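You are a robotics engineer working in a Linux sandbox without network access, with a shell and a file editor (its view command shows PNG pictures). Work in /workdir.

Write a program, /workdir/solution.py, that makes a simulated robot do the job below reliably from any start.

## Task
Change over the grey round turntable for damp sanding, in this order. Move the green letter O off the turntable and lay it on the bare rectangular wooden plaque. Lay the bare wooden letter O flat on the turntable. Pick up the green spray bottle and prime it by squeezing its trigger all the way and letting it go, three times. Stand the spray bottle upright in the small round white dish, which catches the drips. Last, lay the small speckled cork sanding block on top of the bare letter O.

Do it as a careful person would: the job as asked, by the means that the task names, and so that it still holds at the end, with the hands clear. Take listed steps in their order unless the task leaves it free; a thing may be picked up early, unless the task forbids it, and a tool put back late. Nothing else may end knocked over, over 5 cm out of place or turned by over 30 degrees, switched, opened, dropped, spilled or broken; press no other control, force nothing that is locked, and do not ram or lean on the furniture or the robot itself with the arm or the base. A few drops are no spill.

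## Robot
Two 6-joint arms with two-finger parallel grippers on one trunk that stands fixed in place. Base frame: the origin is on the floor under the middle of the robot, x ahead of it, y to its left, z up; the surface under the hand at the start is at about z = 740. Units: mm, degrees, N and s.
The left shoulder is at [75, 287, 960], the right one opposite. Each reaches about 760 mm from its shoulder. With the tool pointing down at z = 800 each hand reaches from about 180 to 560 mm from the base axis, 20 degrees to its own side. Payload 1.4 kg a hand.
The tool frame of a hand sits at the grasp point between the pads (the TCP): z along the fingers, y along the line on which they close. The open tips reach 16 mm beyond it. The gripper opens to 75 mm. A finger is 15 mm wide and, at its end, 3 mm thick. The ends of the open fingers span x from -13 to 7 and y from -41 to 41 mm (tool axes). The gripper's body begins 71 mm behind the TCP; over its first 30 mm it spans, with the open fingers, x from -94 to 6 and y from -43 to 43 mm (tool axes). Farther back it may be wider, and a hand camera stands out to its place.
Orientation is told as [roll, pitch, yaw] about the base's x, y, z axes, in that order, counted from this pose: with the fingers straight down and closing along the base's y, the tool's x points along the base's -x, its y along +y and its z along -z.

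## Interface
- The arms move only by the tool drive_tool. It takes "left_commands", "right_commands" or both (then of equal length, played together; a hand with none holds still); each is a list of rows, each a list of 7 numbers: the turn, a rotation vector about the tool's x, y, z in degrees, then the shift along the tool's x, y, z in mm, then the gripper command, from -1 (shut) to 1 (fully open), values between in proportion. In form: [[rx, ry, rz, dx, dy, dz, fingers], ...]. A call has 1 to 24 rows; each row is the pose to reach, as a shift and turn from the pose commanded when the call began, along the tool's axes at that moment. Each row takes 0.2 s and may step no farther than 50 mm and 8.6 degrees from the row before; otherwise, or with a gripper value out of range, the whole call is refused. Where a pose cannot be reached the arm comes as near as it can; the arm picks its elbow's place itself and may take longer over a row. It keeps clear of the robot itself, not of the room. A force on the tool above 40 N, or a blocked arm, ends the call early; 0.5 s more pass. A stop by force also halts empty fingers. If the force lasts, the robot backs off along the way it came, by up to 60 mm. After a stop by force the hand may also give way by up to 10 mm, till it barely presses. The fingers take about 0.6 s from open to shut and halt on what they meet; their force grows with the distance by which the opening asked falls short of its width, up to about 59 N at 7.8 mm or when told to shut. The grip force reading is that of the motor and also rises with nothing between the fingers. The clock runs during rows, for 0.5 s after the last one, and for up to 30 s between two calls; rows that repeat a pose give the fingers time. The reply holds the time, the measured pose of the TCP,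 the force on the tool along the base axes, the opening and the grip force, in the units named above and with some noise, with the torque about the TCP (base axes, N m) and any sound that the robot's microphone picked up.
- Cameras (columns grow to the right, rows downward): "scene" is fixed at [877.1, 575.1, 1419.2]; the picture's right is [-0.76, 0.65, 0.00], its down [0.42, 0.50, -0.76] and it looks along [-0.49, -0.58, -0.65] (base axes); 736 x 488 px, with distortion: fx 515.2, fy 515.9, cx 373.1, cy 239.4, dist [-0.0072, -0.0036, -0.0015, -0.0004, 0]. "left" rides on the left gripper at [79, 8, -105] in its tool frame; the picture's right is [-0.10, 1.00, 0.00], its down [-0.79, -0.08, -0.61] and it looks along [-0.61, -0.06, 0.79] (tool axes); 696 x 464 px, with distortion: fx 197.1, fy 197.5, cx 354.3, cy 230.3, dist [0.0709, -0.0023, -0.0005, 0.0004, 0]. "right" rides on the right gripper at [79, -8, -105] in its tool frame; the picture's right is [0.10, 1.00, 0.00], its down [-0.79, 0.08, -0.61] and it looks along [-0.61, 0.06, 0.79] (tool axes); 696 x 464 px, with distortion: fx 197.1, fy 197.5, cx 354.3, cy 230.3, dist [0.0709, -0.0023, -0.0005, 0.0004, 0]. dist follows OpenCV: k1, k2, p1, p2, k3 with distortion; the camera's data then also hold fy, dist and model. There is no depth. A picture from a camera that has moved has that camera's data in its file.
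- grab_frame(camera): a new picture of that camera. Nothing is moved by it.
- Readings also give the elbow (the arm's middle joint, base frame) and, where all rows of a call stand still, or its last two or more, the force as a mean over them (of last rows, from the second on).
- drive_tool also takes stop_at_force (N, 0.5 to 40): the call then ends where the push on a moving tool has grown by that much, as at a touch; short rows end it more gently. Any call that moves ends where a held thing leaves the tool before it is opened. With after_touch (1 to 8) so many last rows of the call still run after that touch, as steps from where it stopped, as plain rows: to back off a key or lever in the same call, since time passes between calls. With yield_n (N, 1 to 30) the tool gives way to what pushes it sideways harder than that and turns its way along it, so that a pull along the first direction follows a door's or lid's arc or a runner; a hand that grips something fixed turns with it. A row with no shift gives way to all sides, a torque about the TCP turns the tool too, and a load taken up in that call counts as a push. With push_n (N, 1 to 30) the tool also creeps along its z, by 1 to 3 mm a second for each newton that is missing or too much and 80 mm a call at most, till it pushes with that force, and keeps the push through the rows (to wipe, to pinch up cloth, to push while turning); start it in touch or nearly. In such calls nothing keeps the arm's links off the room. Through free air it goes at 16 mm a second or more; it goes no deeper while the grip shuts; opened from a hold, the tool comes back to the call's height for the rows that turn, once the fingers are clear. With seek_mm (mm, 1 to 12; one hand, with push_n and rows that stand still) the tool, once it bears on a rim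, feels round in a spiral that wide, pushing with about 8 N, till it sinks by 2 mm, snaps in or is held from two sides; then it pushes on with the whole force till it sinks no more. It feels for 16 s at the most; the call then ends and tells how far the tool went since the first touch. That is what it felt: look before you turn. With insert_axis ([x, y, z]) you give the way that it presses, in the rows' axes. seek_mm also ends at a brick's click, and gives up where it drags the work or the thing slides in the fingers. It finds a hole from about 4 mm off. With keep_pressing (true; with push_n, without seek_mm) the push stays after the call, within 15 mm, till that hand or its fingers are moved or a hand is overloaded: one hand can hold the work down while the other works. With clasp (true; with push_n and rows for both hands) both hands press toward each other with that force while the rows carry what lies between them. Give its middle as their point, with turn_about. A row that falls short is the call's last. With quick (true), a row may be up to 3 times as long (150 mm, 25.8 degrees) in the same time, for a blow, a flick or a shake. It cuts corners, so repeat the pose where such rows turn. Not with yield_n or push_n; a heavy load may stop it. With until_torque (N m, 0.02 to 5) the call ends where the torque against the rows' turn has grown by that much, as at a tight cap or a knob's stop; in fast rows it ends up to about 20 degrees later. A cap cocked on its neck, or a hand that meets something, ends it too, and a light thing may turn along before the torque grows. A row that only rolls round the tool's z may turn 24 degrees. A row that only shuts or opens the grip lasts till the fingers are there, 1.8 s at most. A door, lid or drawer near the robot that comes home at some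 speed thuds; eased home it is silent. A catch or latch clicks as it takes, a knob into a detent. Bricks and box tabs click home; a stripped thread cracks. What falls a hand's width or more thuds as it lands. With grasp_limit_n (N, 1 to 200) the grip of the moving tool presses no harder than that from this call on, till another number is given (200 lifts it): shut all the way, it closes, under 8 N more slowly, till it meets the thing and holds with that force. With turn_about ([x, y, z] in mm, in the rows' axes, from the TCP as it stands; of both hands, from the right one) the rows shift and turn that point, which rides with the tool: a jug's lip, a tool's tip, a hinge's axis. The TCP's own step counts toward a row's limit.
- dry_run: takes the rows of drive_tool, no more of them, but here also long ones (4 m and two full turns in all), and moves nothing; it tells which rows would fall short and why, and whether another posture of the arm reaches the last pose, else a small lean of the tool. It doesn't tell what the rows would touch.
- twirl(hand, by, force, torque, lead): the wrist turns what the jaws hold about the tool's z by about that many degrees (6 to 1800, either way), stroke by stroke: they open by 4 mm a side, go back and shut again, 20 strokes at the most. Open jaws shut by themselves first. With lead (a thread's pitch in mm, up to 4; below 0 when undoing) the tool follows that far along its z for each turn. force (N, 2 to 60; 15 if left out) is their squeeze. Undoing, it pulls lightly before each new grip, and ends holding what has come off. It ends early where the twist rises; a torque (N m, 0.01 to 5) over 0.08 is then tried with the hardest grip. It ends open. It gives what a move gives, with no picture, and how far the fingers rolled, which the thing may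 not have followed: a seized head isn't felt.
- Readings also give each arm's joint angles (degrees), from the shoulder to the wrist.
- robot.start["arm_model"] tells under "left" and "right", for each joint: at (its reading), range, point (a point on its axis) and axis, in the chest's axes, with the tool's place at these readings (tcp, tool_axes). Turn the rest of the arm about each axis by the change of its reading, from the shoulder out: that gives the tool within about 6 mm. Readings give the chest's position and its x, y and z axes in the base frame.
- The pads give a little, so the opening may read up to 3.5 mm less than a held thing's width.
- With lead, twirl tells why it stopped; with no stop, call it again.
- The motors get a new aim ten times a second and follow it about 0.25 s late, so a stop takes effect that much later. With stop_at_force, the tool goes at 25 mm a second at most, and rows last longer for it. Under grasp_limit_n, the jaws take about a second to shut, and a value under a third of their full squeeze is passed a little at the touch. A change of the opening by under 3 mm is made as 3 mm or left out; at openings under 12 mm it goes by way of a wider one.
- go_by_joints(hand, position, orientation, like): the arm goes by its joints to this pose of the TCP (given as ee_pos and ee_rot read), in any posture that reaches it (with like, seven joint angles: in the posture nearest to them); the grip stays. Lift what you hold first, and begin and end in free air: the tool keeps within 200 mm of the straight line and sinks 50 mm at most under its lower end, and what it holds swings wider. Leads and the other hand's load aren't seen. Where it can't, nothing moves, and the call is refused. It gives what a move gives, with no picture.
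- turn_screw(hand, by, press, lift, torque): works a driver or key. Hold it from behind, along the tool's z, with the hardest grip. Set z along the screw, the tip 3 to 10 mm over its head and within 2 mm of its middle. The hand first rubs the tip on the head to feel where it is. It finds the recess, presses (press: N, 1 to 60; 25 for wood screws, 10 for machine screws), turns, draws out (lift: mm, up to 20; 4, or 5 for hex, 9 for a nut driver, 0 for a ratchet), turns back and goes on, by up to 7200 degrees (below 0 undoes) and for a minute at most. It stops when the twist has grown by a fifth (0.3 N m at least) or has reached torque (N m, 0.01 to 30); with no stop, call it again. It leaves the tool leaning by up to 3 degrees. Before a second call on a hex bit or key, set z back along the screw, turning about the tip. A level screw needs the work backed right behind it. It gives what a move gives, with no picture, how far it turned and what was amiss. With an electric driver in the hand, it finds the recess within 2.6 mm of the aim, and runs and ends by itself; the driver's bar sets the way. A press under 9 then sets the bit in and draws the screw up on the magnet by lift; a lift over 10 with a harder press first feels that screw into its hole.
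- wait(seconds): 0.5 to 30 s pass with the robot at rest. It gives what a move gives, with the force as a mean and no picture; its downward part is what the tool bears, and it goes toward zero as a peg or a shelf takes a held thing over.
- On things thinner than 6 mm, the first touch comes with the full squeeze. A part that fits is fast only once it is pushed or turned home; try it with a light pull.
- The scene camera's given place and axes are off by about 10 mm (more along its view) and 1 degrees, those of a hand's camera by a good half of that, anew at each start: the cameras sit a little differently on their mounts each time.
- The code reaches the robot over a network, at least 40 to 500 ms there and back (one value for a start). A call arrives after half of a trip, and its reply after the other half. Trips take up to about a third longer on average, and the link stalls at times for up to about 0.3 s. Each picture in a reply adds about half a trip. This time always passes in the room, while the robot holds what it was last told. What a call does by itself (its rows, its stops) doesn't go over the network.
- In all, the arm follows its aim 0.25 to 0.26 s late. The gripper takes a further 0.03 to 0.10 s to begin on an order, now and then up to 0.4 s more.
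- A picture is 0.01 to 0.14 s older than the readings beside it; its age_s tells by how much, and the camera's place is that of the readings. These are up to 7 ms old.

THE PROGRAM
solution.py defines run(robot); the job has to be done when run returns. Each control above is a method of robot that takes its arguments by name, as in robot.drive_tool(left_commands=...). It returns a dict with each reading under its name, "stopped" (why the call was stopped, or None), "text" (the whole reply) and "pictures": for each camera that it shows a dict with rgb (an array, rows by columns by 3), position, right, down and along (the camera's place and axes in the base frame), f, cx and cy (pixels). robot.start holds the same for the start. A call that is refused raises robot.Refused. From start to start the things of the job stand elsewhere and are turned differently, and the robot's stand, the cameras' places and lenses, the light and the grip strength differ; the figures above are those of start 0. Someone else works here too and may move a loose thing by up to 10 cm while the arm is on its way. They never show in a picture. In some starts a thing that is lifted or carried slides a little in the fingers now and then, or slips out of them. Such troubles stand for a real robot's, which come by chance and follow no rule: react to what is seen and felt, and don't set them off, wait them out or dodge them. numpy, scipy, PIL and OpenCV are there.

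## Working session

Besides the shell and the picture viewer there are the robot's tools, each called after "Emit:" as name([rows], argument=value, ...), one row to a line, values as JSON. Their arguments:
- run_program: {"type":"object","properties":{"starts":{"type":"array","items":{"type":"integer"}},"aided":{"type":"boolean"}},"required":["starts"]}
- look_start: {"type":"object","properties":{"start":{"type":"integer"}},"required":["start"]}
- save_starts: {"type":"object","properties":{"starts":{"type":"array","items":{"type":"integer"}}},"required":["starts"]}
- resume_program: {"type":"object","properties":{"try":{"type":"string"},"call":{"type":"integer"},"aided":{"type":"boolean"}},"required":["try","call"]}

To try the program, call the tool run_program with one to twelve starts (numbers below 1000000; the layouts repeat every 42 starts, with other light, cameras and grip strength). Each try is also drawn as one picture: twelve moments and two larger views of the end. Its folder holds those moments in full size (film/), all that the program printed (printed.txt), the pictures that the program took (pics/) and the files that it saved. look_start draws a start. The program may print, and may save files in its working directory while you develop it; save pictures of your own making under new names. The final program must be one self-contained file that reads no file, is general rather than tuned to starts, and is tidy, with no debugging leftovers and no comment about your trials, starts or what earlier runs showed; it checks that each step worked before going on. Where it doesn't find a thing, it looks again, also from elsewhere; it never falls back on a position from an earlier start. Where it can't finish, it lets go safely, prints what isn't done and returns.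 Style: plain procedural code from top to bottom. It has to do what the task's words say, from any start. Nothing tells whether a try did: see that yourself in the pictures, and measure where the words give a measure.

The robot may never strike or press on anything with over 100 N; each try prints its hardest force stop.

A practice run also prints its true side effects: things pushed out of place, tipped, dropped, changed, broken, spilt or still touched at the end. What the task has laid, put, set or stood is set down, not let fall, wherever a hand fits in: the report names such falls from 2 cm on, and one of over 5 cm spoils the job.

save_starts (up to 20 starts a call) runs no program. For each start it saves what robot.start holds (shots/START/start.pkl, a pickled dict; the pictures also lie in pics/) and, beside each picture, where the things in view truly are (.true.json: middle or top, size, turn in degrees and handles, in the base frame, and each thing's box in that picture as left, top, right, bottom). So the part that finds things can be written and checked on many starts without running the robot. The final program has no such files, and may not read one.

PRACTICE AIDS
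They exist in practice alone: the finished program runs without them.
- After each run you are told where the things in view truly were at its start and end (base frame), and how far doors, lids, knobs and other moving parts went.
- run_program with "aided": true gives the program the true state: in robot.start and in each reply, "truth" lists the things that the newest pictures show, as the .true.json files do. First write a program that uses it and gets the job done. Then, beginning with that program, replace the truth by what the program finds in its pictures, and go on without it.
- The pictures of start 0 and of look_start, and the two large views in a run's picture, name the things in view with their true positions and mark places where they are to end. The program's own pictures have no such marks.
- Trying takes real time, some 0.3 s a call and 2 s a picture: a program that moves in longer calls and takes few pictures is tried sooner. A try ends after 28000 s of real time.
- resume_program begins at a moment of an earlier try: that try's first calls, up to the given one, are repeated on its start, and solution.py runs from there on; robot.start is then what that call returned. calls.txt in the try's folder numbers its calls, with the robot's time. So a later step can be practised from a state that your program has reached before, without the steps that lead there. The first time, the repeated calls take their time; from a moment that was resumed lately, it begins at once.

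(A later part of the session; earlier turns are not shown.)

```bash
cd /workdir && cat src/c_vision.py
```

```text
# ---------------------------------------------------------------- pictures

def colour_maps(image):
    """How well each pixel suits each of the colours that the shapes name, from 0 to 1."""
    hue, rich, value = cv2.split(cv2.cvtColor(image, cv2.COLOR_RGB2HSV))
    glare = ramp(value, 0.8, 0.95)
    warm = ramp(hue, 14, 20) * ramp(hue - 14 * glare, 56, 48)
    maps = {"tan": warm * ramp(rich, 0.15, 0.25) * ramp(value, 0.15, 0.27),
            "orange": warm * ramp(rich, 0.45, 0.6) * ramp(value, 0.2, 0.3),
            "mint": ramp(hue, 105, 125) * ramp(hue, 190, 175) * ramp(rich, 0.1, 0.2) * ramp(value, 0.14, 0.25),
            "green": ramp(hue, 90, 105) * ramp(hue, 160, 150) * ramp(rich, 0.3, 0.45) * ramp(value, 0.08, 0.14)}
    maps = {colour: np.maximum(suits, 0.4 * glare * ramp(rich, 0.45, 0.3)) for colour, suits in maps.items()}
    return {**maps, "white": ramp(rich, 0.3, 0.2) * ramp(value, 0.3, 0.6), "bright": ramp(value, 0.22, 0.45),
            "dark": ramp(value, 0.55, 0.4) * ramp(rich * value, 0.12, 0.07)}


def prepare(camera, picture):
    image = cv2.GaussianBlur(np.float32(picture["rgb"]) / 255, (0, 0), 0.6)
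    axes = np.array([picture["right"], picture["down"], picture["along"]], float).T
    return {"camera": camera, "image": image, "colours": colour_maps(image),
            "pose": pose(picture["position"], Rotation.from_matrix(axes).as_matrix()),
            "focal": np.array([picture["f"], picture.get("fy", picture["f"])]),
            "centre": np.array([picture["cx"], picture["cy"]]), "lens": picture.get("dist", np.zeros(5))}


def project(view, points):
    """The pixels of points given in the camera's frame."""
    x, y = (np.clip(points[..., k] / np.maximum(points[..., 2], 1), -3, 3) for k in (0, 1))
    k1, k2, p1, p2, k3 = view["lens"]
    r = x * x + y * y
    gain = 1 + r * (k1 + r * (k2 + r * k3))
    bent = [x * gain + 2 * p1 * x * y + p2 * (r + 2 * x * x), y * gain + p1 * (r + 2 * y * y) + 2 * p2 * x * y]
    return np.stack(bent, -1) * view["focal"] + view["centre"]


def in_frame(view, pixels):
    return ((pixels > 3) & (pixels < np.array(view["image"].shape[1::-1]) - 4)).all(-1)


def sample(image, pixels):
    return cv2.remap(image, np.float32(pixels), None, cv2.INTER_LINEAR, borderMode=cv2.BORDER_REPLICATE)


def sample_colours(view, colours, pixels):
    """For each row of pixels, how well they suit that row's colour."""
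    values = np.zeros(pixels.shape[:2], np.float32)
    for colour in set(colours):
        values[colours == colour] = sample(view["colours"][colour], pixels[colours == colour])
    return values


def outline(shape, eye):
    """The edges that a shape shows to an eye: points, outward normals, whether it is a crease, colour."""
    found = []
    for piece in SHAPES[shape]:
        for points, normals in piece["skins"]:
            facing = (normals * (eye - points)).sum(-1)
            both = np.concatenate([points, normals, facing[..., None]], -1)
            for a, b in ((both, np.roll(both, 1, 1)), (both[:-1], both[1:])):
                flips = a[..., 6] * b[..., 6] < 0
                a, b = a[flips], b[flips]
                rim = a + (b - a) * a[:, 6:] / (a[:, 6:] - b[:, 6:])
                found.append((rim[:, :3], rim[:, 3:6], np.zeros(len(rim), bool), np.full(len(rim), piece["colour"])))
            for ring, up in ((0, -1), (-1, 1)):
                lid, side = up * (eye[2] - points[ring, :, 2]), facing[ring]
                crease, shown = (lid > 0) & (side > 0), (lid > 0) | (side > 0)
                out = np.abs(lid)[:, None] * normals[ring] + np.outer(np.where(crease, -side, abs(side)), up * UP)
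                found.append((points[ring][shown], out[shown], crease[shown], np.full(shown.sum(), piece["colour"])))
    points, normals, crease, colour = (np.concatenate(column) for column in zip(*found))
    return points, unit(normals), crease, colour


def expected_edges(world, belief, view, names):
    """The visible edges of some shapes in a picture, and how their pixels change with the state."""
    nearby = nudged(belief, np.vstack([np.zeros(STATES), 0.01 * np.eye(STATES)]))
    cameras = camera_pose(world, view, nearby)
    poses = {name: thing_pose(world, name, nearby) for name in names if name in belief["place"]}
    if view["camera"] in SIDE:
        fingers = finger_solids(tool_pose(world, view["camera"], nearby), world["width"][view["camera"]])
        poses.update({name: T for name, T in fingers if name in names})
    solids = all_solids(world, belief, view["camera"])
    columns = []
    for name, T in poses.items():
        seen_as = inv(cameras) @ T
        points, normals, crease, colour = outline(name, inv(seen_as[0])[:3, 3])
        keep = in_frame(view, project(view, apply(seen_as[0], points))) & ~(crease & (colour == "dark"))
        keep[keep] = ~hidden(solids, apply(T[0], points[keep]), cameras[0, :3, 3])
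        if keep.sum() < 15:
            continue
        spots = apply(seen_as, points[keep])
        pixels = project(view, spots)
        away = norm(spots[0], axis=1)
        along = project(view, spots[0] + np.cross(spots[0] / away[:, None], normals[keep] @ seen_as[0, :3, :3].T))
        across = (along - pixels[0])[:, ::-1] * [1, -1]
        scale = norm(across, axis=1) + 1e-9
        columns.append((np.full(keep.sum(), name), pixels[0], across / scale[:, None], crease[keep], colour[keep],
                        np.moveaxis(pixels[1:] - pixels[0], 0, -1) / 0.01, view["focal"][0] / spots[0, :, 2],
                        np.full(keep.sum(), keep.mean())))
    keys = "name", "pixel", "normal", "crease", "colour", "slope", "scale", "share"
    return dict(zip(keys, map(np.concatenate, zip(*columns))))


def match_edges(view, edges, pixels, reach):
    """Along each edge's normal, the offset of the best edge in the picture and how good that is."""
    steps = np.arange(-np.ceil(reach) - 3.5, np.ceil(reach) + 3.6, 0.5)
    line = pixels[:, None] + steps[:, None] * edges["normal"][:, None]
    shades, suits = sample(view["image"], line), sample_colours(view, edges["colour"], line)
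    jump = norm(shades[:, 7:-5] - shades[:, 5:-7], axis=-1)
    contrast = jump / (jump + 0.02 + 0.03 * norm(shades[:, 6:-6], axis=-1))
    inner = (suits[:, :-12] + suits[:, 2:-10] + suits[:, 3:-9]) / 3
    outer = (suits[:, 12:] + suits[:, 10:-2] + suits[:, 9:-3]) / 3
    quality = contrast * (0.15 + 0.85 * inner) * np.where(edges["crease"][:, None], 0.6 * outer, 1 - 0.5 * outer)
    quality = quality[:, 1:-1] * (jump[:, 1:-1] >= jump[:, 2:]) * (jump[:, 1:-1] >= jump[:, :-2])
    steps, rows = steps[7:-7], np.arange(len(pixels))
    best = (quality * np.exp(-0.5 * (steps / reach) ** 2)).argmax(1)
    a, b, c = (jump[rows, best + k] for k in range(3))
    return steps[best] + 0.5 * np.clip(0.5 * (a - c) / np.minimum(a - 2 * b + c, -1e-6), -0.5, 0.5), quality[rows, best]


def rim_merit(view, colours, inner, outer):
    """For many tries side by side, how well pixels just inside and outside an outline suit it."""
    jump = norm(sample(view["image"], inner) - sample(view["image"], outer), axis=-1)
    inside, outside = sample_colours(view, colours, inner), sample_colours(view, colours, outer)
    return (jump / (jump + 0.12) * (0.1 + 0.9 * inside) * (1 - 0.6 * outside) * in_frame(view, inner)).mean(0)


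def rough_step(view, edges, cov):
    """Where the belief is vague, a step of the state that brings the outlines onto their colours."""
    rng = np.random.default_rng(0)
    rim = np.flatnonzero(~edges["crease"])
    rim = rim[::1 + len(rim) // 400]
    root = np.linalg.cholesky(cov + 1e-9 * np.eye(STATES))
    _, size, ways = np.linalg.svd(edges["slope"][rim].reshape(-1, STATES) @ root, full_matrices=False)
    ways = root @ ways[size > 1.5 * np.sqrt(len(rim))].T
    if not ways.size:
        return np.zeros(STATES)
    moves = edges["slope"][rim] @ ways
    middle, spread = np.zeros(ways.shape[1]), np.full(ways.shape[1], 1.4)
    for gap in (8, 6, 4, 3, 2.5):
        tries = middle + spread * rng.standard_normal((400, len(middle)))
        pixels = edges["pixel"][rim, None] + np.swapaxes(moves @ tries.T, 1, 2)
        aside = gap * edges["normal"][rim, None]
        merit = rim_merit(view, edges["colour"][rim], pixels - aside, pixels + aside) - 0.002 * (tries ** 2).sum(1)
        best = tries[np.argsort(-merit)[:20]]
        middle, spread = best.mean(0), 1.2 * best.std(0)
    return ways @ middle


def fit(world, belief, view, names, rough=True):
    """The belief updated by the edges of some shapes, and for each the quality and the visible share."""
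    known = inv(belief["cov"])
    step, information, marks = np.zeros(STATES), known, {}
    for reaches in ((), (8, 5, 4), (3, 2, 2))[not rough:]:
        edges = expected_edges(world, nudged(belief, step), view, names)
        if not edges:
            return belief, {}
        if not reaches:
            step = rough_step(view, edges, belief["cov"])
            continue
        slope = np.einsum("nk,nks->ns", edges["normal"], edges["slope"])
        _, owner, counts = np.unique(edges["name"], return_inverse=True, return_counts=True)
        trust = 20 / np.maximum(counts, 80)[owner] / (0.3 ** 2 + (0.6 * edges["scale"]) ** 2)
        slack = np.maximum(1, 0.8 * edges["scale"])
        origin = step
        for reach in reaches:
            offset, quality = match_edges(view, edges, edges["pixel"] + edges["slope"] @ (step - origin), reach + 1)
            wanted = offset + slope @ step
            for _ in range(3):
                miss = (wanted - slope @ step) / slack
                weight = trust * quality / (1 + (miss / (0.35 * reach)) ** 2)
                information = known + slope.T @ (weight[:, None] * slope)
                step = np.linalg.solve(information, slope.T @ (weight * wanted))
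        agrees = quality * ramp(np.abs(wanted - slope @ step) / slack, 1.6, 0.6)
        for name in set(edges["name"]):
            own = edges["name"] == name
            marks[name] = agrees[own].sum() / np.where(edges["crease"][own], 0.6, 1).sum(), edges["share"][own][0]
    return {**nudged(belief, step), "cov": inv(information)}, marks


# ---------------------------------------------------------------- finding things

CELL, TILE = 5.0, 12
FIELD = pose([-120, -840, 0])[:3, 3] + CELL * np.moveaxis(np.mgrid[:18 * TILE, :28 * TILE, :1][..., 0], 0, -1)
LYING = [pose([0, 0, 25.5], turn("x", side)) @ pose([0, 0, -90]) for side in (90, -90)]
RESTS = {name: [pose([0, 0, 0], turn("z", heading)) for heading in headings] for name, headings in
         {"turntable": [0], "dish": [0], "bottle": range(0, 360, 30),
          **dict.fromkeys(["green O", "bare O", "plaque", "block"], range(0, 180, 12))}.items()}
FALLEN = [pose([0, 0, 0], turn("z", heading)) @ T for T in LYING for heading in range(0, 360, 12)]
SURE = {"turntable": 0.38, "green O": 0.42, "bottle": 0.33, "bare O": 0.47, "dish": 0.46, "plaque": 0.48, "block": 0.48}
COARSEST = 4.0  # mm a pixel, beyond which a picture is not searched


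def candidates(world, belief, view, name, rests, near):
    """The poses, tile by tile over the table, at which a thing's outline suits the picture best."""
    camera = camera_pose(world, view, belief)
    spots = FIELD + ground(belief, name, FIELD)[..., None] * UP
    body = SHAPES[name][0]
    middle = spots + apply(rests[0], (body["low"] + body["high"])[None] / 2)[0, 2] * UP
    pixels = project(view, apply(inv(camera), middle))
    suits = cv2.blur(sample(view["colours"][body["colour"]], pixels) * in_frame(view, pixels), (13, 13))
    others = [(other, T) for other, T in belief["place"].items() if not belief["holder"][other]]
    allowed = (suits > 0.25) & (distance(others, spots + 25 * UP) > 8)
    allowed &= norm(spots - camera[:3, 3], axis=-1) < COARSEST * view["focal"][0]
    if near is not None:
        allowed &= norm(FIELD[..., :2] - near[:2], axis=-1) < 170
    tiles = np.c_[np.argwhere(allowed) // TILE, spots[allowed][:, 2]]
    found = []
    for tile in np.unique(tiles, axis=0):
        places = spots[allowed][(tiles == tile).all(1)]
        for rest in rests:
            points, normals, crease, colour = outline(name, apply(inv(rest), camera[None, :3, 3] - places.mean(0))[0])
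            rim = np.flatnonzero(~crease)
            rim = rim[::1 + len(rim) // 80]
            inner, outer = (project(view, apply(inv(camera), apply(rest, points[rim] + side * normals[rim])[:, None] + places))
                            for side in (-4, 4))
            merit = rim_merit(view, colour[rim], inner, outer)
            found.append((merit.max(), pose(places[merit.argmax()]) @ rest))
    chosen = []
    for merit, T in sorted(found, key=lambda item: -item[0])[:60]:
        if all(np.max(np.divide(apart(T, other), (15, 20))) > 1 for other in chosen):
            chosen.append(T)
    return chosen[:7]


def face_quality(world, belief, view, name):
    """Tells the plaque and the block from letters of the same wood colour: a plain and a speckled top."""
    if name not in ("plaque", "block"):
        return 1
    body, camera = SHAPES[name][0], camera_pose(world, view, belief)
    points = (FIELD[:37, :37] - FIELD[18, 18]).reshape(-1, 3) + body["high"][2] * UP
    points = apply(thing_pose(world, name, belief), points[side_distance(body["rows"], points) < -6])
    pixels = project(view, apply(inv(camera), points))
    pixels = pixels[in_frame(view, pixels) & ~hidden(all_solids(world, belief, view["camera"]), points, camera[:3, 3])]
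    if len(pixels) < 20:
        return 0.8
    blur = max(1.2, 2.5 * view["focal"][0] / norm(camera[:3, 3] - points.mean(0)))
    sharp, smooth = (sample(image, pixels[None])[0] for image in (view["image"], cv2.GaussianBlur(view["image"], (0, 0), blur)))
    usual = np.median(smooth, 0)
    even = np.mean(norm(smooth - usual, axis=1) < 0.15 * norm(usual))
    speckle = np.median(np.abs(sharp - smooth).mean(1)) / smooth.mean()
    return (0.3 + 0.7 * ramp(even, 0.4, 0.85)) * (0.65 + 0.35 * ramp(speckle, 0.004, 0.011) if name == "block" else 1)


def try_place(world, belief, view, name, T, doubt, rough=False):
    """A thing fitted to a picture from a guess: how good the fit is, and its place."""
    trial, marks = fit(world, with_thing(belief, name, T, doubt, belief["holder"].get(name)), view, [name], rough)
    quality, share = marks.get(name, (0, 0))
    return quality * ramp(share, 0, 0.35) * face_quality(world, trial, view, name), trial["place"][name]


def search(world, belief, view, name, anywhere):
    """The best fit of a thing where it is believed to be, else around there or all over the table."""
    found = [(0, None)]
    place = belief["place"].get(name)
    if belief["holder"].get(name):
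        for sag in (0, -12, 12, -25, 25):
            found.append(try_place(world, belief, view, name, pose([0, 0, 0], turn("y", sag)) @ place, GRIPPED, True))
            if found[-1][0] > SURE[name] + 0.1:
                break
        return max(found, key=lambda item: item[0])
    if place is not None:
        found.append(try_place(world, belief, view, name, place, RESTING, True))
    near = None if anywhere or place is None else place[:3, 3]
    for rests in [RESTS[name]] + [FALLEN] * (name == "bottle" and name in world["touched"]):
        if max(quality for quality, _ in found) < SURE[name] + 0.12:
            for T in candidates(world, without(belief, name), view, name, rests, near):
                found.append(try_place(world, belief, view, name, T, RESTING))
    return max(found, key=lambda item: item[0])


def study(world, view, wanted=(), anywhere=False):
    """Updates the belief by a picture, finds anew what has moved, and returns the things recognised."""
    camera, belief = view["camera"], world["belief"]
    drift = np.zeros(STATES)
    if camera in SIDE:
        world["angles"][camera] = backward(camera, view["pose"] @ inv(world["mount"][camera]))[0]
    for hand in SIDE:
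        drift[SLOT[hand]] = np.multiply(ARM_DRIFT, min(1, 0.2 + np.abs(world["angles"][hand] - world["last angles"][hand]).max() / 25))
        world["last angles"][hand] = world["angles"][hand]
    for name, holder in belief["holder"].items():
        drift[SLOT[name]] = GRIP_DRIFT if holder else REST_DRIFT
    belief = {**belief, "cov": belief["cov"] + np.diag(drift ** 2)}
    fitted, marks = fit(world, belief, view, [*belief["place"], "finger", "thumb"])
    good = [name for name, (quality, _) in marks.items() if quality > 0.75 * SURE.get(name, 0.25)]
    belief = fitted if len(good) == len(marks) else fit(world, belief, view, good)[0]
    seen = []
    for name in THINGS:
        quality, share = marks.get(name, (0, 0))
        quality *= ramp(share, 0, 0.35) * (face_quality(world, fitted, view, name) if share else 0)
        if name in wanted or (share > 0.6 and quality < SURE[name]):
            better, place = search(world, belief, view, name, anywhere and name in wanted)
            if better > max(SURE[name], quality + 0.08):
                holder = belief["holder"].get(name)
                belief = with_thing(belief, name, place, GRIPPED if holder else NEWLY_FOUND, holder)
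                belief = fit(world, belief, view, [name], rough=False)[0]
                quality, world["witnesses"][name] = better, set()
        if quality > 0.8 * SURE[name]:
            seen.append(name)
        if quality > SURE[name]:
            world["witnesses"][name].add(camera)
    world["belief"] = belief
    return seen


def bare_table(world, view):
    """The cells of the field that a picture shows as bare table."""
    belief, camera = world["belief"], camera_pose(world, view, world["belief"])
    points = FIELD + (TABLE + 16) * UP
    pixels = project(view, apply(inv(camera), points))
    free = in_frame(view, pixels) & (sample(view["colours"]["dark"], pixels) > 0.5)
    free &= norm(points - camera[:3, 3], axis=-1) < COARSEST * view["focal"][0]
    free[free] = ~hidden(all_solids(world, belief, view["camera"]), points[free], camera[:3, 3])
    return free


def signed_gap(mask):
    """For each cell of the field, how far it lies outside a region."""
    mask = np.uint8(mask)
    return CELL * (cv2.distanceTransform(1 - mask, cv2.DIST_L2, 5) - cv2.distanceTransform(mask, cv2.DIST_L2, 5) - 0.5)


def chart_clutter(world, records):
    """Maps where other things may stand, and how high: low among the job's things, tall far from them."""
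    clutter = np.ones(FIELD.shape[:2], bool)
    for view, state in records:
        clutter &= ~bare_table({**state, "belief": {**state["belief"], "error": world["belief"]["error"]}}, view)
    area = np.zeros(clutter.shape, np.uint8)
    places = world["belief"]["place"]
    for name, T in places.items():
        clutter &= side_distance(SHAPES[name][0]["rows"], apply(inv(T), FIELD + (T[2, 3] + 27) * UP)) > 9
    cells = np.int32([(T[:2, 3] - FIELD[0, 0, :2])[::-1] / CELL for T in places.values()])
    cv2.fillConvexPoly(area, cv2.convexHull(cells), 1)
    world["clutter gap"] = signed_gap(cv2.morphologyEx(np.uint8(clutter), cv2.MORPH_OPEN, np.ones((3, 3))))
    world["outside"] = signed_gap(area)
```

```bash
cd /workdir && cat src/d_plan.py src/e_motion.py
```

```text
# ---------------------------------------------------------------- clearance
# For planning, a hand is a set of balls in its tool frame: x, y, z, radius and the gap it likes.

HAND_BALLS = ([(88, y, -126, 14, 25) for y in (-7, 7)] + [(55, 0, -127, 10, 25), (20, 0, -127, 12, 25)]
              + [(-44, 0, z, 32, 30) for z in (-125, -160, -195)]
              + [(x, y, -82, 24, 25) for x in (-12, -45, -78) for y in (-27, 27)])
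FINGER_BALLS = [(-8, 12, -50, 15, 15), (-40, 12, -52, 15, 15), (-70, 12, -58, 15, 15), (-3, 6, -25, 9, 10),
                (-28, 6, -26, 9, 10), (1, 3, -6, 5, 7), (-15, 3, -4, 5, 7), (2, 2, 11, 4, 6), (-5, 2, 7, 4, 6)]
ARM_BALLS = [(0.6, 40), (1, 48), (1.25, 42), (1.5, 40), (1.75, 40), (2, 42), (2.5, 42), (3, 42)]
HOVER = 60
REGRASP = 8
LOADS = {name: cloud(name, 22) for name in THINGS}


def balls(belief, hand, angles, opening):
    """The middles, radii and wanted gaps of the balls that stand for a hand and its arm."""
    T, joints = true_arm(belief, hand, angles)
    own = np.array(HAND_BALLS + [(x, side * (y + opening / 2), *rest) for x, y, *rest in FINGER_BALLS for side in (-1, 1)])
    along, radii = np.array(ARM_BALLS).T
    shares = np.maximum(0, 1 - np.abs(along[:, None] - np.arange(4)))
    return (np.concatenate([apply(T, own[:, :3]), shares @ joints], -2),
            np.r_[own[:, 3], radii], np.r_[own[:, 4], np.full(len(radii), 35)])


def obstacles(world, *ignored):
    belief = world["belief"]
    return [("stand", np.eye(4))] + [(name, T) for name, T in belief["place"].items()
                                     if name not in ignored and not belief["holder"][name]]


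def other_arm(world, hand):
    other = OTHER[hand]
    load = [(name, thing_pose(world, name)) for name in THINGS if name == held(world, other)]
    return arm_solids(world["belief"], other, world["angles"][other], world["width"][other]) + load


def charted(chart, points):
    cell = np.clip(np.rint((points[..., :2] - FIELD[0, 0, :2]) / CELL), 0, np.array(chart.shape) - 1).astype(int)
    return chart[cell[..., 0], cell[..., 1]]


def clutter_gap(world, points):
    top = TABLE + 36 + 190 * ramp(charted(world["outside"], points), 240, 560)
    return corner_distance(charted(world["clutter gap"], points), points[..., 2] - top)


def arm_gaps(world, hand, angles, opening, solids):
    """For each ball its gap to known things, table and own arm, its gap to other things, and the gap it likes."""
    points, radii, wanted = balls(world["belief"], hand, angles, opening)
    known = np.minimum(distance(solids, points, 85), points[..., 2] - TABLE)
    count = len(HAND_BALLS)
    shoulder = np.array([60, 300 * SIDE[hand], 900])
    for own in (shoulder, shoulder + 60 * UP, (shoulder + 2 * points[..., -8:-7, :]) / 3, points[..., -8:-7, :]):
        known[..., :count] = np.minimum(known[..., :count], norm(points[..., :count, :] - own, axis=-1) - 45)
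    return known - radii, clutter_gap(world, points) - radii, wanted


def posture_cost(world, hand, poses, opening, solids, way=HOVER * UP):
    """What it costs in reach and clearance to bring a tool to each pose from a way off; inf if it can't."""
    flat = poses.reshape(-1, 4, 4)
    way = np.broadcast_to(way, poses.shape[:-2] + (3,)).reshape(-1, 3)
    cost = np.zeros(len(flat))
    for share in (0, 1):
        live = np.flatnonzero(np.isfinite(cost))
        angles, margin = readings_for(world["belief"], hand, pose(share * way[live]) @ flat[live])
        cost[live] = np.maximum(cost[live], np.where(margin > 2, 6 * ramp(margin, 22, 2) ** 2, np.inf))
        live, angles = live[margin > 2], angles[margin > 2]
        for part_of in np.array_split(np.arange(len(live)), 1 + len(live) // 20000):
            known, other, wanted = arm_gaps(world, hand, angles[part_of], opening, solids)
            tight = np.where(known > 1.5, 10 * ramp(known, wanted, 2) ** 2, np.inf).max(-1, initial=0)
            tight += 12 * (ramp(other, 0.6 * wanted, -6) ** 2).max(-1, initial=0)
            cost[live[part_of]] += tight * (1 - 0.6 * share)
    return cost.reshape(poses.shape[:-2])


def resting_cost(world, name, poses, solids, wanted):
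    """What it costs in clearance to lower a thing to each pose."""
    points = apply(poses, LOADS[name])
    known = np.min([distance(solids, points + height * UP, wanted).min(-1) for height in (2, 25, 50)], 0)
    other = clutter_gap(world, points).min(-1)
    return np.where(known > 2, 12 * ramp(known, wanted, 0) ** 2, np.inf) + 14 * ramp(other, 0.6 * wanted, -8) ** 2


# ---------------------------------------------------------------- grasps and goals

def pinch(point, heading, tilt, depth):
    """The tool pose that sinks the pads to a depth round a point of a top face, and their length there."""
    T = pointing([0, 0, 0], heading, tilt)
    pad = apply(T, PAD)
    sunk = pad[:, 2] < pad[:, 2].min() + depth
    forwards = np.array([np.cos(np.radians(heading)), np.sin(np.radians(heading)), 0])
    span = pad[sunk] @ forwards
    return pose(point - forwards * (span.min() + span.max()) / 2 - (pad[:, 2].min() + depth) * UP) @ T, np.ptp(span)


PAD = np.array([(x, 0, z + 1) for z in np.arange(-45, 14.5) for x in (6, np.interp(z, *np.array(FINGER).T[:2]))])
TILTS = (-15, 0, 15, 27, 36, 42, 47, 52, 56, 60, 64)


def letter_grasps():
    """Across the wall of an O, with one finger in its hole. The straight sides hold best."""
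    places = [((37, y), 90, 58 - 2 * abs(y), 0) for y in (-11, 0, 11)]
    places += [((37.5 * np.cos(np.radians(a)), 21 + 37 * np.sin(np.radians(a))), 90 + a, 29, 2.5) for a in range(18, 180, 18)]
    for (x, y), heading, room, cost in places:
        for side in (1, -1):
            for back in (0, 180):
                for tilt in TILTS:
                    for depth, shallow in ((21, 0), (15, 1.5)):
                        T, length = pinch([side * x, side * y, 31], heading + back, tilt, depth)
                        if length < room:
                            yield T, cost + shallow + 1.5 * ramp(abs(tilt - 20), 20, 45)


def block_grasps():
    for x in (-25, -12, 0, 12, 25):
        for heading in (0, 180):
            for tilt in TILTS:
                for depth, shallow in ((20, 0), (14, 1.5)):
                    yield pinch([x, 0, 30], heading, tilt, depth)[0], (x / 18) ** 2 + shallow + ramp(abs(tilt - 20), 20, 45)


def bottle_grasps():
    """Across the head, which leaves the trigger and the collar free for the other hand."""
    for x in (-14, -2, 10):
        for heading in (0, 180):
            for tilt in range(-10, 76, 5):
                yield pinch([x, 0, 223], heading, tilt, 25)[0], ((x + 2) / 10) ** 2 + 2 * ramp(abs(tilt - 30), 15, 45)


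def neck_grasps():
    """For a bottle that lies on its side."""
    for T in LYING:
        for heading in (90, -90):
            for tilt in (-30, -15, 0, 15):
                yield inv(T) @ pinch(apply(T, np.array([[0, 0, 158]]))[0] + 13 * UP, heading, tilt, 27)[0], 0


def gather(grasps):
    return tuple(np.array(column) for column in zip(*grasps))


GRASPS = {"green O": gather(letter_grasps()), "bare O": gather(letter_grasps()), "block": gather(block_grasps()),
          "bottle": gather(bottle_grasps()), "fallen bottle": gather(neck_grasps())}
WIDTHS = {"green O": 36, "bare O": 36, "block": 62, "bottle": 26}
OPENINGS = {"green O": 64, "bare O": 64, "block": 75, "bottle": 70}


def upright(T):
    return T[2, 2] > np.cos(np.radians(20))


def goals(world, name, target, step):
    """The poses in which a thing may end on its target, with what each costs."""
    base = world["belief"]["place"][target]
    if target == "plaque":
        along, across = np.arange(-36, 37, 12 * step / 10), np.arange(-39, 40, 3)
    else:
        along = across = {"turntable": [-30, -15, 0, 15, 30], "bare O": [-10, 0, 10], "dish": [0]}[target]
    x, y, heading = np.meshgrid(along, across, np.arange(0, 360, step), indexing="ij")
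    poses = base @ pose(np.stack([x, y, 0 * x + TOPS[target]], -1), turn("z", heading.ravel()).reshape(x.shape + (3, 3)))
    crooked = {"plaque": 7 * ramp(np.abs(heading % 180 - 90), 0, 45), "bare O": ramp(np.abs(heading % 180 - 90), 0, 45)}
    cost = (x ** 2 + y ** 2) / {"plaque": 100, "turntable": 200}.get(target, 40) + crooked.get(target, 0)
    cost = cost + resting_cost(world, name, poses, obstacles(world, name, target, *CARRIERS.get(target, ())), 10)
    keep = np.isfinite(cost) & (np.argsort(np.argsort(cost, 1), 1) < 3) & (cost < cost.min() + 25)
    return poses[keep], cost[keep] - cost.min()


def free_spots(world, name):
    """Poses among the job's things at which a thing can be put down for a while, with their costs."""
    places = FIELD[::7, ::7][world["outside"][::7, ::7] < 20] + TABLE * UP
    here = thing_pose(world, name)[None, :3, 3] * [1, 1, 0]
    places = np.vstack([places, here + ground(world["belief"], name, here) * UP])
    poses = pose(places[:, None], turn("z", np.arange(0, 360 if name == "bottle" else 180, 22.5)))
    cost = resting_cost(world, name, poses, obstacles(world, name), 30)
    if name == "green O" and places[-1, 2] > TABLE + 40:
        cost[-1] = 0
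    return poses[cost < 6], cost[cost < 6]


def laying_cost(world, hand, name, grasps, ends, ignored=()):
    """What it costs to lay a thing down in each of some poses, for each grasp."""
    solids = obstacles(world, name, *ignored)
    return posture_cost(world, hand, ends[0] @ grasps[:, None], OPENINGS[name] - 10, solids) + ends[1]


def plan(world, name, onward_cost, ignored=()):
    """The cheapest way to take a thing for its next use, at once or by way of a free spot.

    onward_cost(hand, grasps) tells what that use costs. Returns the whole cost, the hand, its grasp
    and the spot to go to first, if any.
    """
    now, solids, opening = world["belief"]["place"][name], obstacles(world, name, *ignored), OPENINGS[name]
    grasps, grasp_cost = GRASPS[name]
    first, first_cost = GRASPS[name if upright(now) or name != "bottle" else "fallen bottle"]
    for failed in world["failed grasps"][name]:
        first_cost = first_cost + 8 * ramp(np.max(apart(first, failed), 0), 25, 0)
    taking = {hand: first_cost + posture_cost(world, hand, now @ first, opening, solids) for hand in SIDE}
    options = [(np.inf, None, None, None)]
    for hand in SIDE:
        able = np.flatnonzero(taking[hand] < taking[hand].min() + 25)
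        if len(able) and first is grasps:
            total = taking[hand][able] + onward_cost(hand, grasps[able])
            options.append((total.min(), hand, grasps[able[total.argmin()]], None))
    spots, spot_cost = free_spots(world, name)
    if min(option[0] for option in options) > REGRASP + 4 and len(spots):
        onwards = np.full(len(spots), np.inf)
        for hand in SIDE:
            rest = grasp_cost + onward_cost(hand, grasps)
            able = np.argsort(rest)[:60]
            total = posture_cost(world, hand, spots[:, None] @ grasps[able], opening, solids) + rest[able]
            onwards = np.minimum(onwards, total.min(1))
        useful = np.argsort(onwards + spot_cost)[:150]
        for hand in SIDE:
            able = np.argsort(taking[hand])[:200]
            total = posture_cost(world, hand, spots[useful, None] @ first[able], opening, solids) + taking[hand][able]
            total += (onwards + spot_cost)[useful, None] + REGRASP
            spot, grasp = np.unravel_index(total.argmin(), total.shape)
            options.append((total.min(), hand, first[able[grasp]], spots[useful[spot]]))
    return min(options, key=lambda option: option[0])


# The squeezing hand comes from the side, with one finger before the trigger and one behind the collar.
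SQUEEZES = np.array([pointing([-15.5, 0, height], heading, tilt, roll) for heading in (90, -90)
                     for height, roll, tilts in ((147, 0, (90, 96, 102)), (163, 180, (60, 70, 80, 90))) for tilt in tilts])
OPEN_HAND = np.concatenate([apply(T, cloud(shape, 8)) for shape, T in
                            finger_solids(np.eye(4), 75) + finger_solids(np.eye(4), 48) + [("palm", np.eye(4))]])
RUN_IN = 70


def priming_options(world, holder, grasps):
    """For each grasp of the bottle: the least cost of priming, the bottle's pose and the other hand's squeeze."""
    solids = obstacles(world, "bottle")
    places = FIELD[::12, ::12][world["outside"][::12, ::12] < 300]
    places = places[(np.abs(places[:, 0] - 420) < 200) & (np.abs(places[:, 1]) < 330)]
    places = (places[:, None] + np.outer(TABLE + np.array([55, 95, 135]), UP)).reshape(-1, 3)
    poses = pose(places[:, None], turn("z", np.arange(0, 360, 15))).reshape(-1, 4, 4)
    load, middle = apply(poses, LOADS["bottle"]), poses[:, :3, 3]
    below = middle * [1, 1, 0] + (TABLE + 10) * UP
    cost = (12 * ramp(np.minimum(distance(solids, load), clutter_gap(world, load)).min(1), 40, 10) ** 2
            + 3 * ramp(np.minimum(distance(solids, below, 100), clutter_gap(world, below)), 100, 0)
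            + (middle[:, 2] - TABLE) / 25 + np.maximum(charted(world["outside"], middle), 0) / 40 + poses[:, 0, 0] - 1)
    poses, cost = poses[cost < 14], cost[cost < 14]
    tools = poses[:, None] @ SQUEEZES
    cost = cost[:, None] + posture_cost(world, OTHER[holder], tools, 75, solids, -RUN_IN * tools[..., :3, 2])
    keep = np.argsort(cost.min(1))[:500]
    poses, cost = poses[keep], cost[keep]
    holding = posture_cost(world, holder, poses @ grasps[:, None], WIDTHS["bottle"], solids, 10 * UP)
    gaps = np.array([distance(finger_solids(grasp, WIDTHS["bottle"]) + [("palm", grasp), ("camera", grasp)],
                              apply(SQUEEZES, OPEN_HAND), 30).min(1) for grasp in grasps])
    total = cost + holding[..., None] + np.where(gaps > 4, 12 * ramp(gaps, 25, 0) ** 2, np.inf)[:, None]
    place, squeeze = np.unravel_index(total.reshape(len(grasps), -1).argmin(1), cost.shape)
    return total.min((1, 2)), poses[place], SQUEEZES[squeeze]


# ---------------------------------------------------------------- moving

HIGH = TABLE + 275  # above every thing of the job
FRICTION = np.array([0.15, 0.55, 0.55, 0.4, 0.2, 0.25])  # degrees by which each joint at least trails its command
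SOFTNESS = np.array([0.8, 0.8, 0.8, 5.6, 5.6, 5.6])  # degrees for each N m
WEIGHTS = {"green O": (2, 15), "bare O": (2, 15), "bottle": (2.5, 70), "block": (0.5, 15)}  # N, and the middle's height


def read_pose(reply, hand):
    return pose(reply[hand + "_ee_pos"], turn("xyz", reply[hand + "_ee_rot"]) @ DOWN)


def note(world, reply):
    for hand in SIDE:
        world["angles"][hand] = backward(hand, read_pose(reply, hand))[0]
        world["width"][hand] = reply[hand + "_width"]


def check_hold(world):
    """Raises if a thing has left the hand that held it."""
    for hand in SIDE:
        name = held(world, hand)
        if name and world["width"][hand] < 12:
            count_as_put_down(world, name)
            raise RuntimeError(f"the {name} slipped out of the {hand} hand")


def count_as_put_down(world, name, T=None):
    if T is None:
        T = thing_pose(world, name)
        T = level(T, ground(world["belief"], name, T[None, :3, 3])[0])
    world["belief"] = with_thing(world["belief"], name, T, RESTING)
    world["witnesses"][name] = set()


def drive(world, hand, corners, **options):
    """Commands a hand along straight lines through some poses. Tells whether a touch ended the move."""
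    aims = [world["aim"][hand]]
    for corner in corners:
        step = untwist(inv(aims[-1]) @ corner)
        count = 1 + int(max(norm(step[:3]) / 35, norm(step[3:]) / 6))
        aims += list(aims[-1] @ twist(np.outer(np.arange(1, count + 1) / count, step)))
    world["parked"].discard(hand)
    for first in range(1, len(aims), 24):
        batch = np.array(aims[first:first + 24])
        rows = [[*step[3:], *step[:3], world["opening"][hand] / 37.5 - 1]
                for step in untwist(inv(aims[first - 1]) @ batch).tolist()]
        reply = world["robot"].drive_tool(**{hand + "_commands": rows}, **options)
        note(world, reply)
        row = re.search(r"row (\d+)", reply["stopped"] or "")
        world["aim"][hand] = aims[first + int(row[1]) - 2] if row else batch[-1]
        check_hold(world)
        if reply["stopped"] and "stop_at_force" not in options:
            raise RuntimeError(f"the {hand} arm stopped: {reply['stopped']}")
        if reply["stopped"]:
            return True
    return False


def set_fingers(world, hand, opening):
    if opening != world["opening"][hand]:
        world["opening"][hand] = opening
        drive(world, hand, [world["aim"][hand]] * 2)


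def sag(world, hand, angles):
    """By how much the joints' commands have to lead to bear what the hand holds."""
    name = held(world, hand)
    if not name:
        return 0 * angles
    weight, height = WEIGHTS[name]
    tools = forward(hand, angles[..., None, :] + np.vstack([np.zeros(6), np.degrees(0.001) * np.eye(6)]))[0]
    heights = apply(tools @ world["belief"]["place"][name], height * UP[None])[..., 0, 2]
    return weight * SOFTNESS * (heights[..., 1:] - heights[..., :1])


def commands(world, hand, path, bearing=1):
    """The poses to command so that the soft joints follow a path of readings against load and friction.

    A joint that goes on the way it came keeps the lead that it has now, so that new tries close in.
    """
    now = world["angles"][hand]
    lead = backward(hand, world["aim"][hand])[0] - now - sag(world, hand, now)
    least, most = np.clip(lead, -FRICTION - 1, -FRICTION), np.clip(lead, FRICTION, FRICTION + 1)
    aims = path + bearing * sag(world, hand, path)
    for k, step in enumerate(np.diff([now, *path], axis=0)):
        lead = np.clip(lead + 10 * step, least, most)
        aims[k] += lead
    return forward(hand, np.clip(aims, JOINT_LOW + 0.5, JOINT_HIGH - 0.5))[0]


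def glide(world, hand, T, stride=8, bearing=1, **options):
    """Takes a tool straight to a true pose near by. Tells whether a touch ended the move."""
    now = tool_pose(world, hand)
    step = untwist(inv(now) @ T)
    count = 1 + int(max(norm(step[:3]), 3 * norm(step[3:])) / stride)
    path = readings_for(world["belief"], hand, now @ twist(np.outer(np.arange(1, count + 1) / count, step)))[0]
    return drive(world, hand, commands(world, hand, path, bearing), **options)


def feel(world, hand, T, bearing=1):
    """The same, slowly and ready to stop. Returns how far short of the pose the tool stays."""
    way = unit(T[:3, 3] - tool_pose(world, hand)[:3, 3] + 1e-6)
    short = np.inf
    for _ in range(4):
        glide(world, hand, T, 4, bearing, stop_at_force=14)
        short, before = (T[:3, 3] - tool_pose(world, hand)[:3, 3]) @ way, short
        if short < 3 or short > before - 2:
            break
    return short


def path_cost(world, hand, poses):
    """For paths of read poses, what each pose costs in reach and clearance, and its smallest gap."""
    belief, name = world["belief"], held(world, hand)
    angles, stretch = backward(hand, poses)
    margin = np.minimum(stretch, np.minimum(angles - JOINT_LOW, JOINT_HIGH - angles).min(-1))
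    solids = obstacles(world) + other_arm(world, hand)
    known, other, wanted = arm_gaps(world, hand, angles, world["width"][hand], solids)
    gaps, wanted = np.minimum(known, other), np.minimum(wanted + 22, 45)
    if name:
        load = apply(true_arm(belief, hand, angles)[0] @ belief["place"][name], LOADS[name])
        gap = np.minimum(np.minimum(distance(solids, load, 40), load[..., 2] - TABLE), clutter_gap(world, load))
        gaps, wanted = np.concatenate([gaps, gap.min(-1, keepdims=True)], -1), np.r_[wanted, 35]
    cost = (4 * np.maximum(0, 1 - gaps / wanted) ** 2 + np.maximum(0, -gaps)).max(-1) + 2 * np.maximum(0, 1 - margin)
    cost[..., 1:] += np.maximum(0, np.abs(np.diff(angles, axis=-2)).max(-1) - 15)
    return cost, np.minimum(gaps.min(-1), margin + 5)


def route(world, hand, goal):
    """A path of readings up to a goal: the joints' own way, bent round whatever is in it."""
    start = world["angles"][hand]
    ends = forward(hand, np.array([start, goal]))[0]
    shares = np.linspace(0, 1, int(np.clip(max(np.abs(goal - start).max() / 3.5, apart(*ends)[0] / 16), 9, 48)))
    direct = forward(hand, start + np.outer(shares, goal - start))[0]
    if held(world, hand):
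        upward = unit(ends[0, 2, :3] + np.outer(shares, ends[1, 2, :3] - ends[0, 2, :3]))
        leaning = np.einsum("nij,nj->ni", direct[:, :3, :3], upward)
        righting = np.cross(leaning, UP) / np.sinc(np.arccos(np.clip(leaning[:, 2:], -0.99, 1)) / np.pi)
        direct[:, :3, :3] = Rotation.from_rotvec(righting).as_matrix() @ direct[:, :3, :3]
    knots = [0, 0.14, 0.38, 0.62, 0.86, 1]
    hats = np.array([np.interp(shares, knots, np.eye(6)[k]) for k in range(1, 5)]).T
    arches = np.array([0.6, 1, 1, 0.6])[:, None] * (np.outer([0, 30, 60, 110, 170, 240], UP)[:, None])
    bends, spread = arches, np.full((4, 3), 20 + 0.1 * apart(*ends)[0])
    for _ in range(12):
        paths = pose(hats @ bends) @ direct
        cost, gaps = path_cost(world, hand, paths)
        length = norm(np.diff(paths[..., :3, 3], axis=1), axis=-1).sum(1)
        dip = np.maximum(0, ends[:, 2, 3].min() - 10 - paths[..., 2, 3]).sum(1)
        order = np.argsort(cost.sum(1) + length / 100 + dip / 20)
        best, gap = paths[order[0]], gaps[order[0]]
        if cost[order[0]].max() < 0.3 + cost[order[0], [0, -1]].max() and cost[order[0]].mean() < 0.3:
            break
        elite = bends[order[:8]]
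        spread = 0.6 * spread + 0.4 * elite.std(0) if len(bends) > 8 else spread
        noise = world["dice"].standard_normal((2, 100, 4, 3))
        bends = np.concatenate([elite, elite[0] + 0.7 * spread * (noise[0] + noise[1, :, :1])])
    if gap.min() < min(2, gap[0] - 3, gap[-1] - 3):
        raise RuntimeError(f"no clear path for the {hand} arm")
    return backward(hand, best[1:])[0]


def renew_aim(world, hand):
    """Commands the pose that a hand has: rows count from the last command, which a stop leaves in doubt."""
    angles = world["angles"][hand]
    aim = forward(hand, np.clip(angles + sag(world, hand, angles), JOINT_LOW + 0.5, JOINT_HIGH - 0.5))[0]
    try:
        note(world, world["robot"].go_by_joints(
            hand=hand, position=aim[:3, 3].tolist(), like=np.insert(angles, 2, 0).tolist(),
            orientation=Rotation.from_matrix(aim[:3, :3] @ DOWN).as_euler("xyz", degrees=True).tolist()))
        world["aim"][hand] = aim
    except world["robot"].Refused as refusal:
        print("Going on from the last command:", refusal)


def travel(world, hand, T):
    """Takes a tool through free air to a true pose."""
    for _ in range(3):
        renew_aim(world, hand)
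        drive(world, hand, commands(world, hand, route(world, hand, readings_for(world["belief"], hand, T)[0])))
        if apart(tool_pose(world, hand), T)[0] < 20:
            return
    raise RuntimeError(f"the {hand} hand did not arrive")


def lift(world, hand, height):
    """Raises a hand, first sideways if something is in the way above it or its load."""
    asides = np.array([np.zeros(3)] + [far * turn("z", heading)[:, 0] for far in (12, 25, 45) for heading in range(0, 360, 30)])
    rises = np.r_[8, 12, 14, 16, np.linspace(20, max(height, 20), 5)]
    shifts = asides[:, None] * np.clip((np.arange(9) - 1) / 2, 0, 1)[:, None] + np.outer(rises, UP)
    paths = pose(shifts) @ forward(hand, world["angles"][hand])[0]
    best = paths[(path_cost(world, hand, paths)[0].sum(1) + norm(asides, axis=1) / 4).argmin()]
    drive(world, hand, commands(world, hand, backward(hand, best)[0]))


def park(world, hand):
    """Folds an idle arm up at its own side, where it hides least from the scene camera."""
    if hand in world["parked"] or held(world, hand):
        return
    belief = world["belief"]
    swings = np.arange(-20, 121, 10)
    headings = SIDE[hand] * swings
    poses = pointing([60, 300 * SIDE[hand], HIGH + 35] + 270 * turn("z", headings)[..., 0], headings, 20)
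    cost = posture_cost(world, hand, poses, 75, obstacles(world), 0 * UP) + np.abs(swings - 50) / 30
    eye = camera_pose(world, world["scene"], belief)[:3, 3]
    points = np.concatenate([apply(T, LOADS[name][::6]) for name, T in obstacles(world)[1:]])
    for k, angles in enumerate(readings_for(belief, hand, poses)[0]):
        cost[k] += 30 * hidden(arm_solids(belief, hand, angles, 75), points, eye).mean()
    travel(world, hand, poses[cost.argmin()])
    world["parked"].add(hand)


# ---------------------------------------------------------------- looking

SPOTS = FIELD[::10, ::10].reshape(-1, 3) + (TABLE + 20) * UP


def take_picture(world, camera):
    return prepare(camera, world["robot"].grab_frame(camera=camera)["pictures"][camera])


def look(world, camera, wanted=(), anywhere=False):
    return study(world, take_picture(world, camera), wanted, anywhere)


def nearness(places, radius):
    """For each spot of the table, how near it is to one of some poses, from 0 to 1."""
    return np.max([np.exp(-0.5 * (norm(SPOTS[:, :2] - T[:2, 3], axis=1) / radius) ** 2) for T in places], 0)


def best_view(world, hand, interest):
    """The high pose from which a hand's camera sees most of interest: its worth, and how well it sees each spot."""
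    bearing, far, height, askew, tilt = world["dice"].uniform([-120, 200, 0, -50, 0], [120, 640, 50, 50, 55], (1500, 5)).T
    places = [60, 300 * SIDE[hand], HIGH] + far[:, None] * turn("z", bearing)[..., 0] + np.outer(height, UP)
    poses = pointing(places, bearing + askew, tilt)
    poses = poses[posture_cost(world, hand, poses, 75, obstacles(world) + other_arm(world, hand), -15 * UP) < 0.5]
    cameras = poses @ world["mount"][hand]
    local = apply(inv(cameras), SPOTS)
    away = norm(local, axis=-1)
    across, down = (local[..., k] / np.maximum(local[..., 2], 1) for k in (0, 1))
    shown = (ramp(np.abs(across), 1.4, 1) * ramp(down, -1.05, -0.85) * ramp(away, 700, 300)
             * ramp(down - 0.5 * ramp(np.abs(across), 0.4, 1.1), 0, -0.2))
    solids = obstacles(world, *(name for name in THINGS if name != "bottle")) + other_arm(world, hand)
    options = [(0, hand, None, None)]
    for k in np.argsort(-shown @ interest)[:25]:
        clear = shown[k] * ~hidden(solids, SPOTS, cameras[k, :3, 3])
        options.append((clear @ interest + 1e-6, hand, poses[k], clear))
    return max(options, key=lambda option: option[0])


def go_and_see(world, hands, interest):
    """Brings a free hand to the best view. Returns its picture and how well that shows each spot."""
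    _, hand, T, shown = max((best_view(world, hand, interest) for hand in hands), key=lambda option: option[0])
    if T is None:
        raise RuntimeError("no place to look from")
    travel(world, hand, T)
    set_fingers(world, hand, 75)
    return take_picture(world, hand), shown


def survey(world):
    """Finds every thing with two cameras, and charts what else stands on the table."""
    records, unseen = [], np.ones(len(SPOTS))

    def doubtful():
        return [name for name in THINGS if len(world["witnesses"][name]) < 2]

    def examine(view):
        study(world, view, doubtful(), True)
        records.append((view, {**world, "angles": dict(world["angles"]), "width": dict(world["width"])}))

    for camera in ("scene", "left", "right"):
        examine(prepare(camera, world["robot"].start["pictures"][camera]))
    for hand in SIDE:
        if tool_pose(world, hand)[2, 3] < HIGH - 45:
            set_fingers(world, hand, 20)
        lift(world, hand, HIGH - tool_pose(world, hand)[2, 3])
    for count in range(10):
        if count >= 3 and not doubtful():
            break
        places = world["belief"]["place"]
        sure = [T for name, T in places.items() if name not in doubtful()] or [pose([450, 0, TABLE])]
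        interest = nearness([*places.values(), *sure], 90)
        if count and doubtful():
            interest = 0.4 * nearness(sure, 300) + 4 * nearness([places.get(name, sure[0]) for name in doubtful()], 50)
        view, shown = go_and_see(world, [list(SIDE)[count]] if count < 2 else SIDE, interest * unseen)
        unseen *= 1 - 0.85 * shown
        examine(view)
        if count >= 2:
            park(world, OTHER[view["camera"]])
            examine(take_picture(world, "scene"))
    missing = [name for name in THINGS if name not in world["belief"]["place"]]
    if missing:
        raise RuntimeError("did not find the " + " nor the ".join(missing))
    chart_clutter(world, records)


def locate(world, *names):
    """Makes sure of where things are: by the scene camera, else from ever new places."""
    lost = set(names) - set(look(world, "scene", names))
    hands = [hand for hand in SIDE if not held(world, hand)]
    unseen = np.ones(len(SPOTS))
    for count in range(6):
        if not lost:
            return
        interest = nearness([thing_pose(world, name) for name in lost], 70 + 50 * count)
        view, shown = go_and_see(world, hands, interest * unseen)
        unseen *= 1 - 0.7 * shown
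        lost -= set(study(world, view, lost, count > 1))
        if lost and count % 2:
            for hand in hands:
                park(world, hand)
            lost -= set(look(world, "scene", lost, count > 1))
    if lost:
        raise RuntimeError("lost sight of the " + " and the ".join(lost))
```

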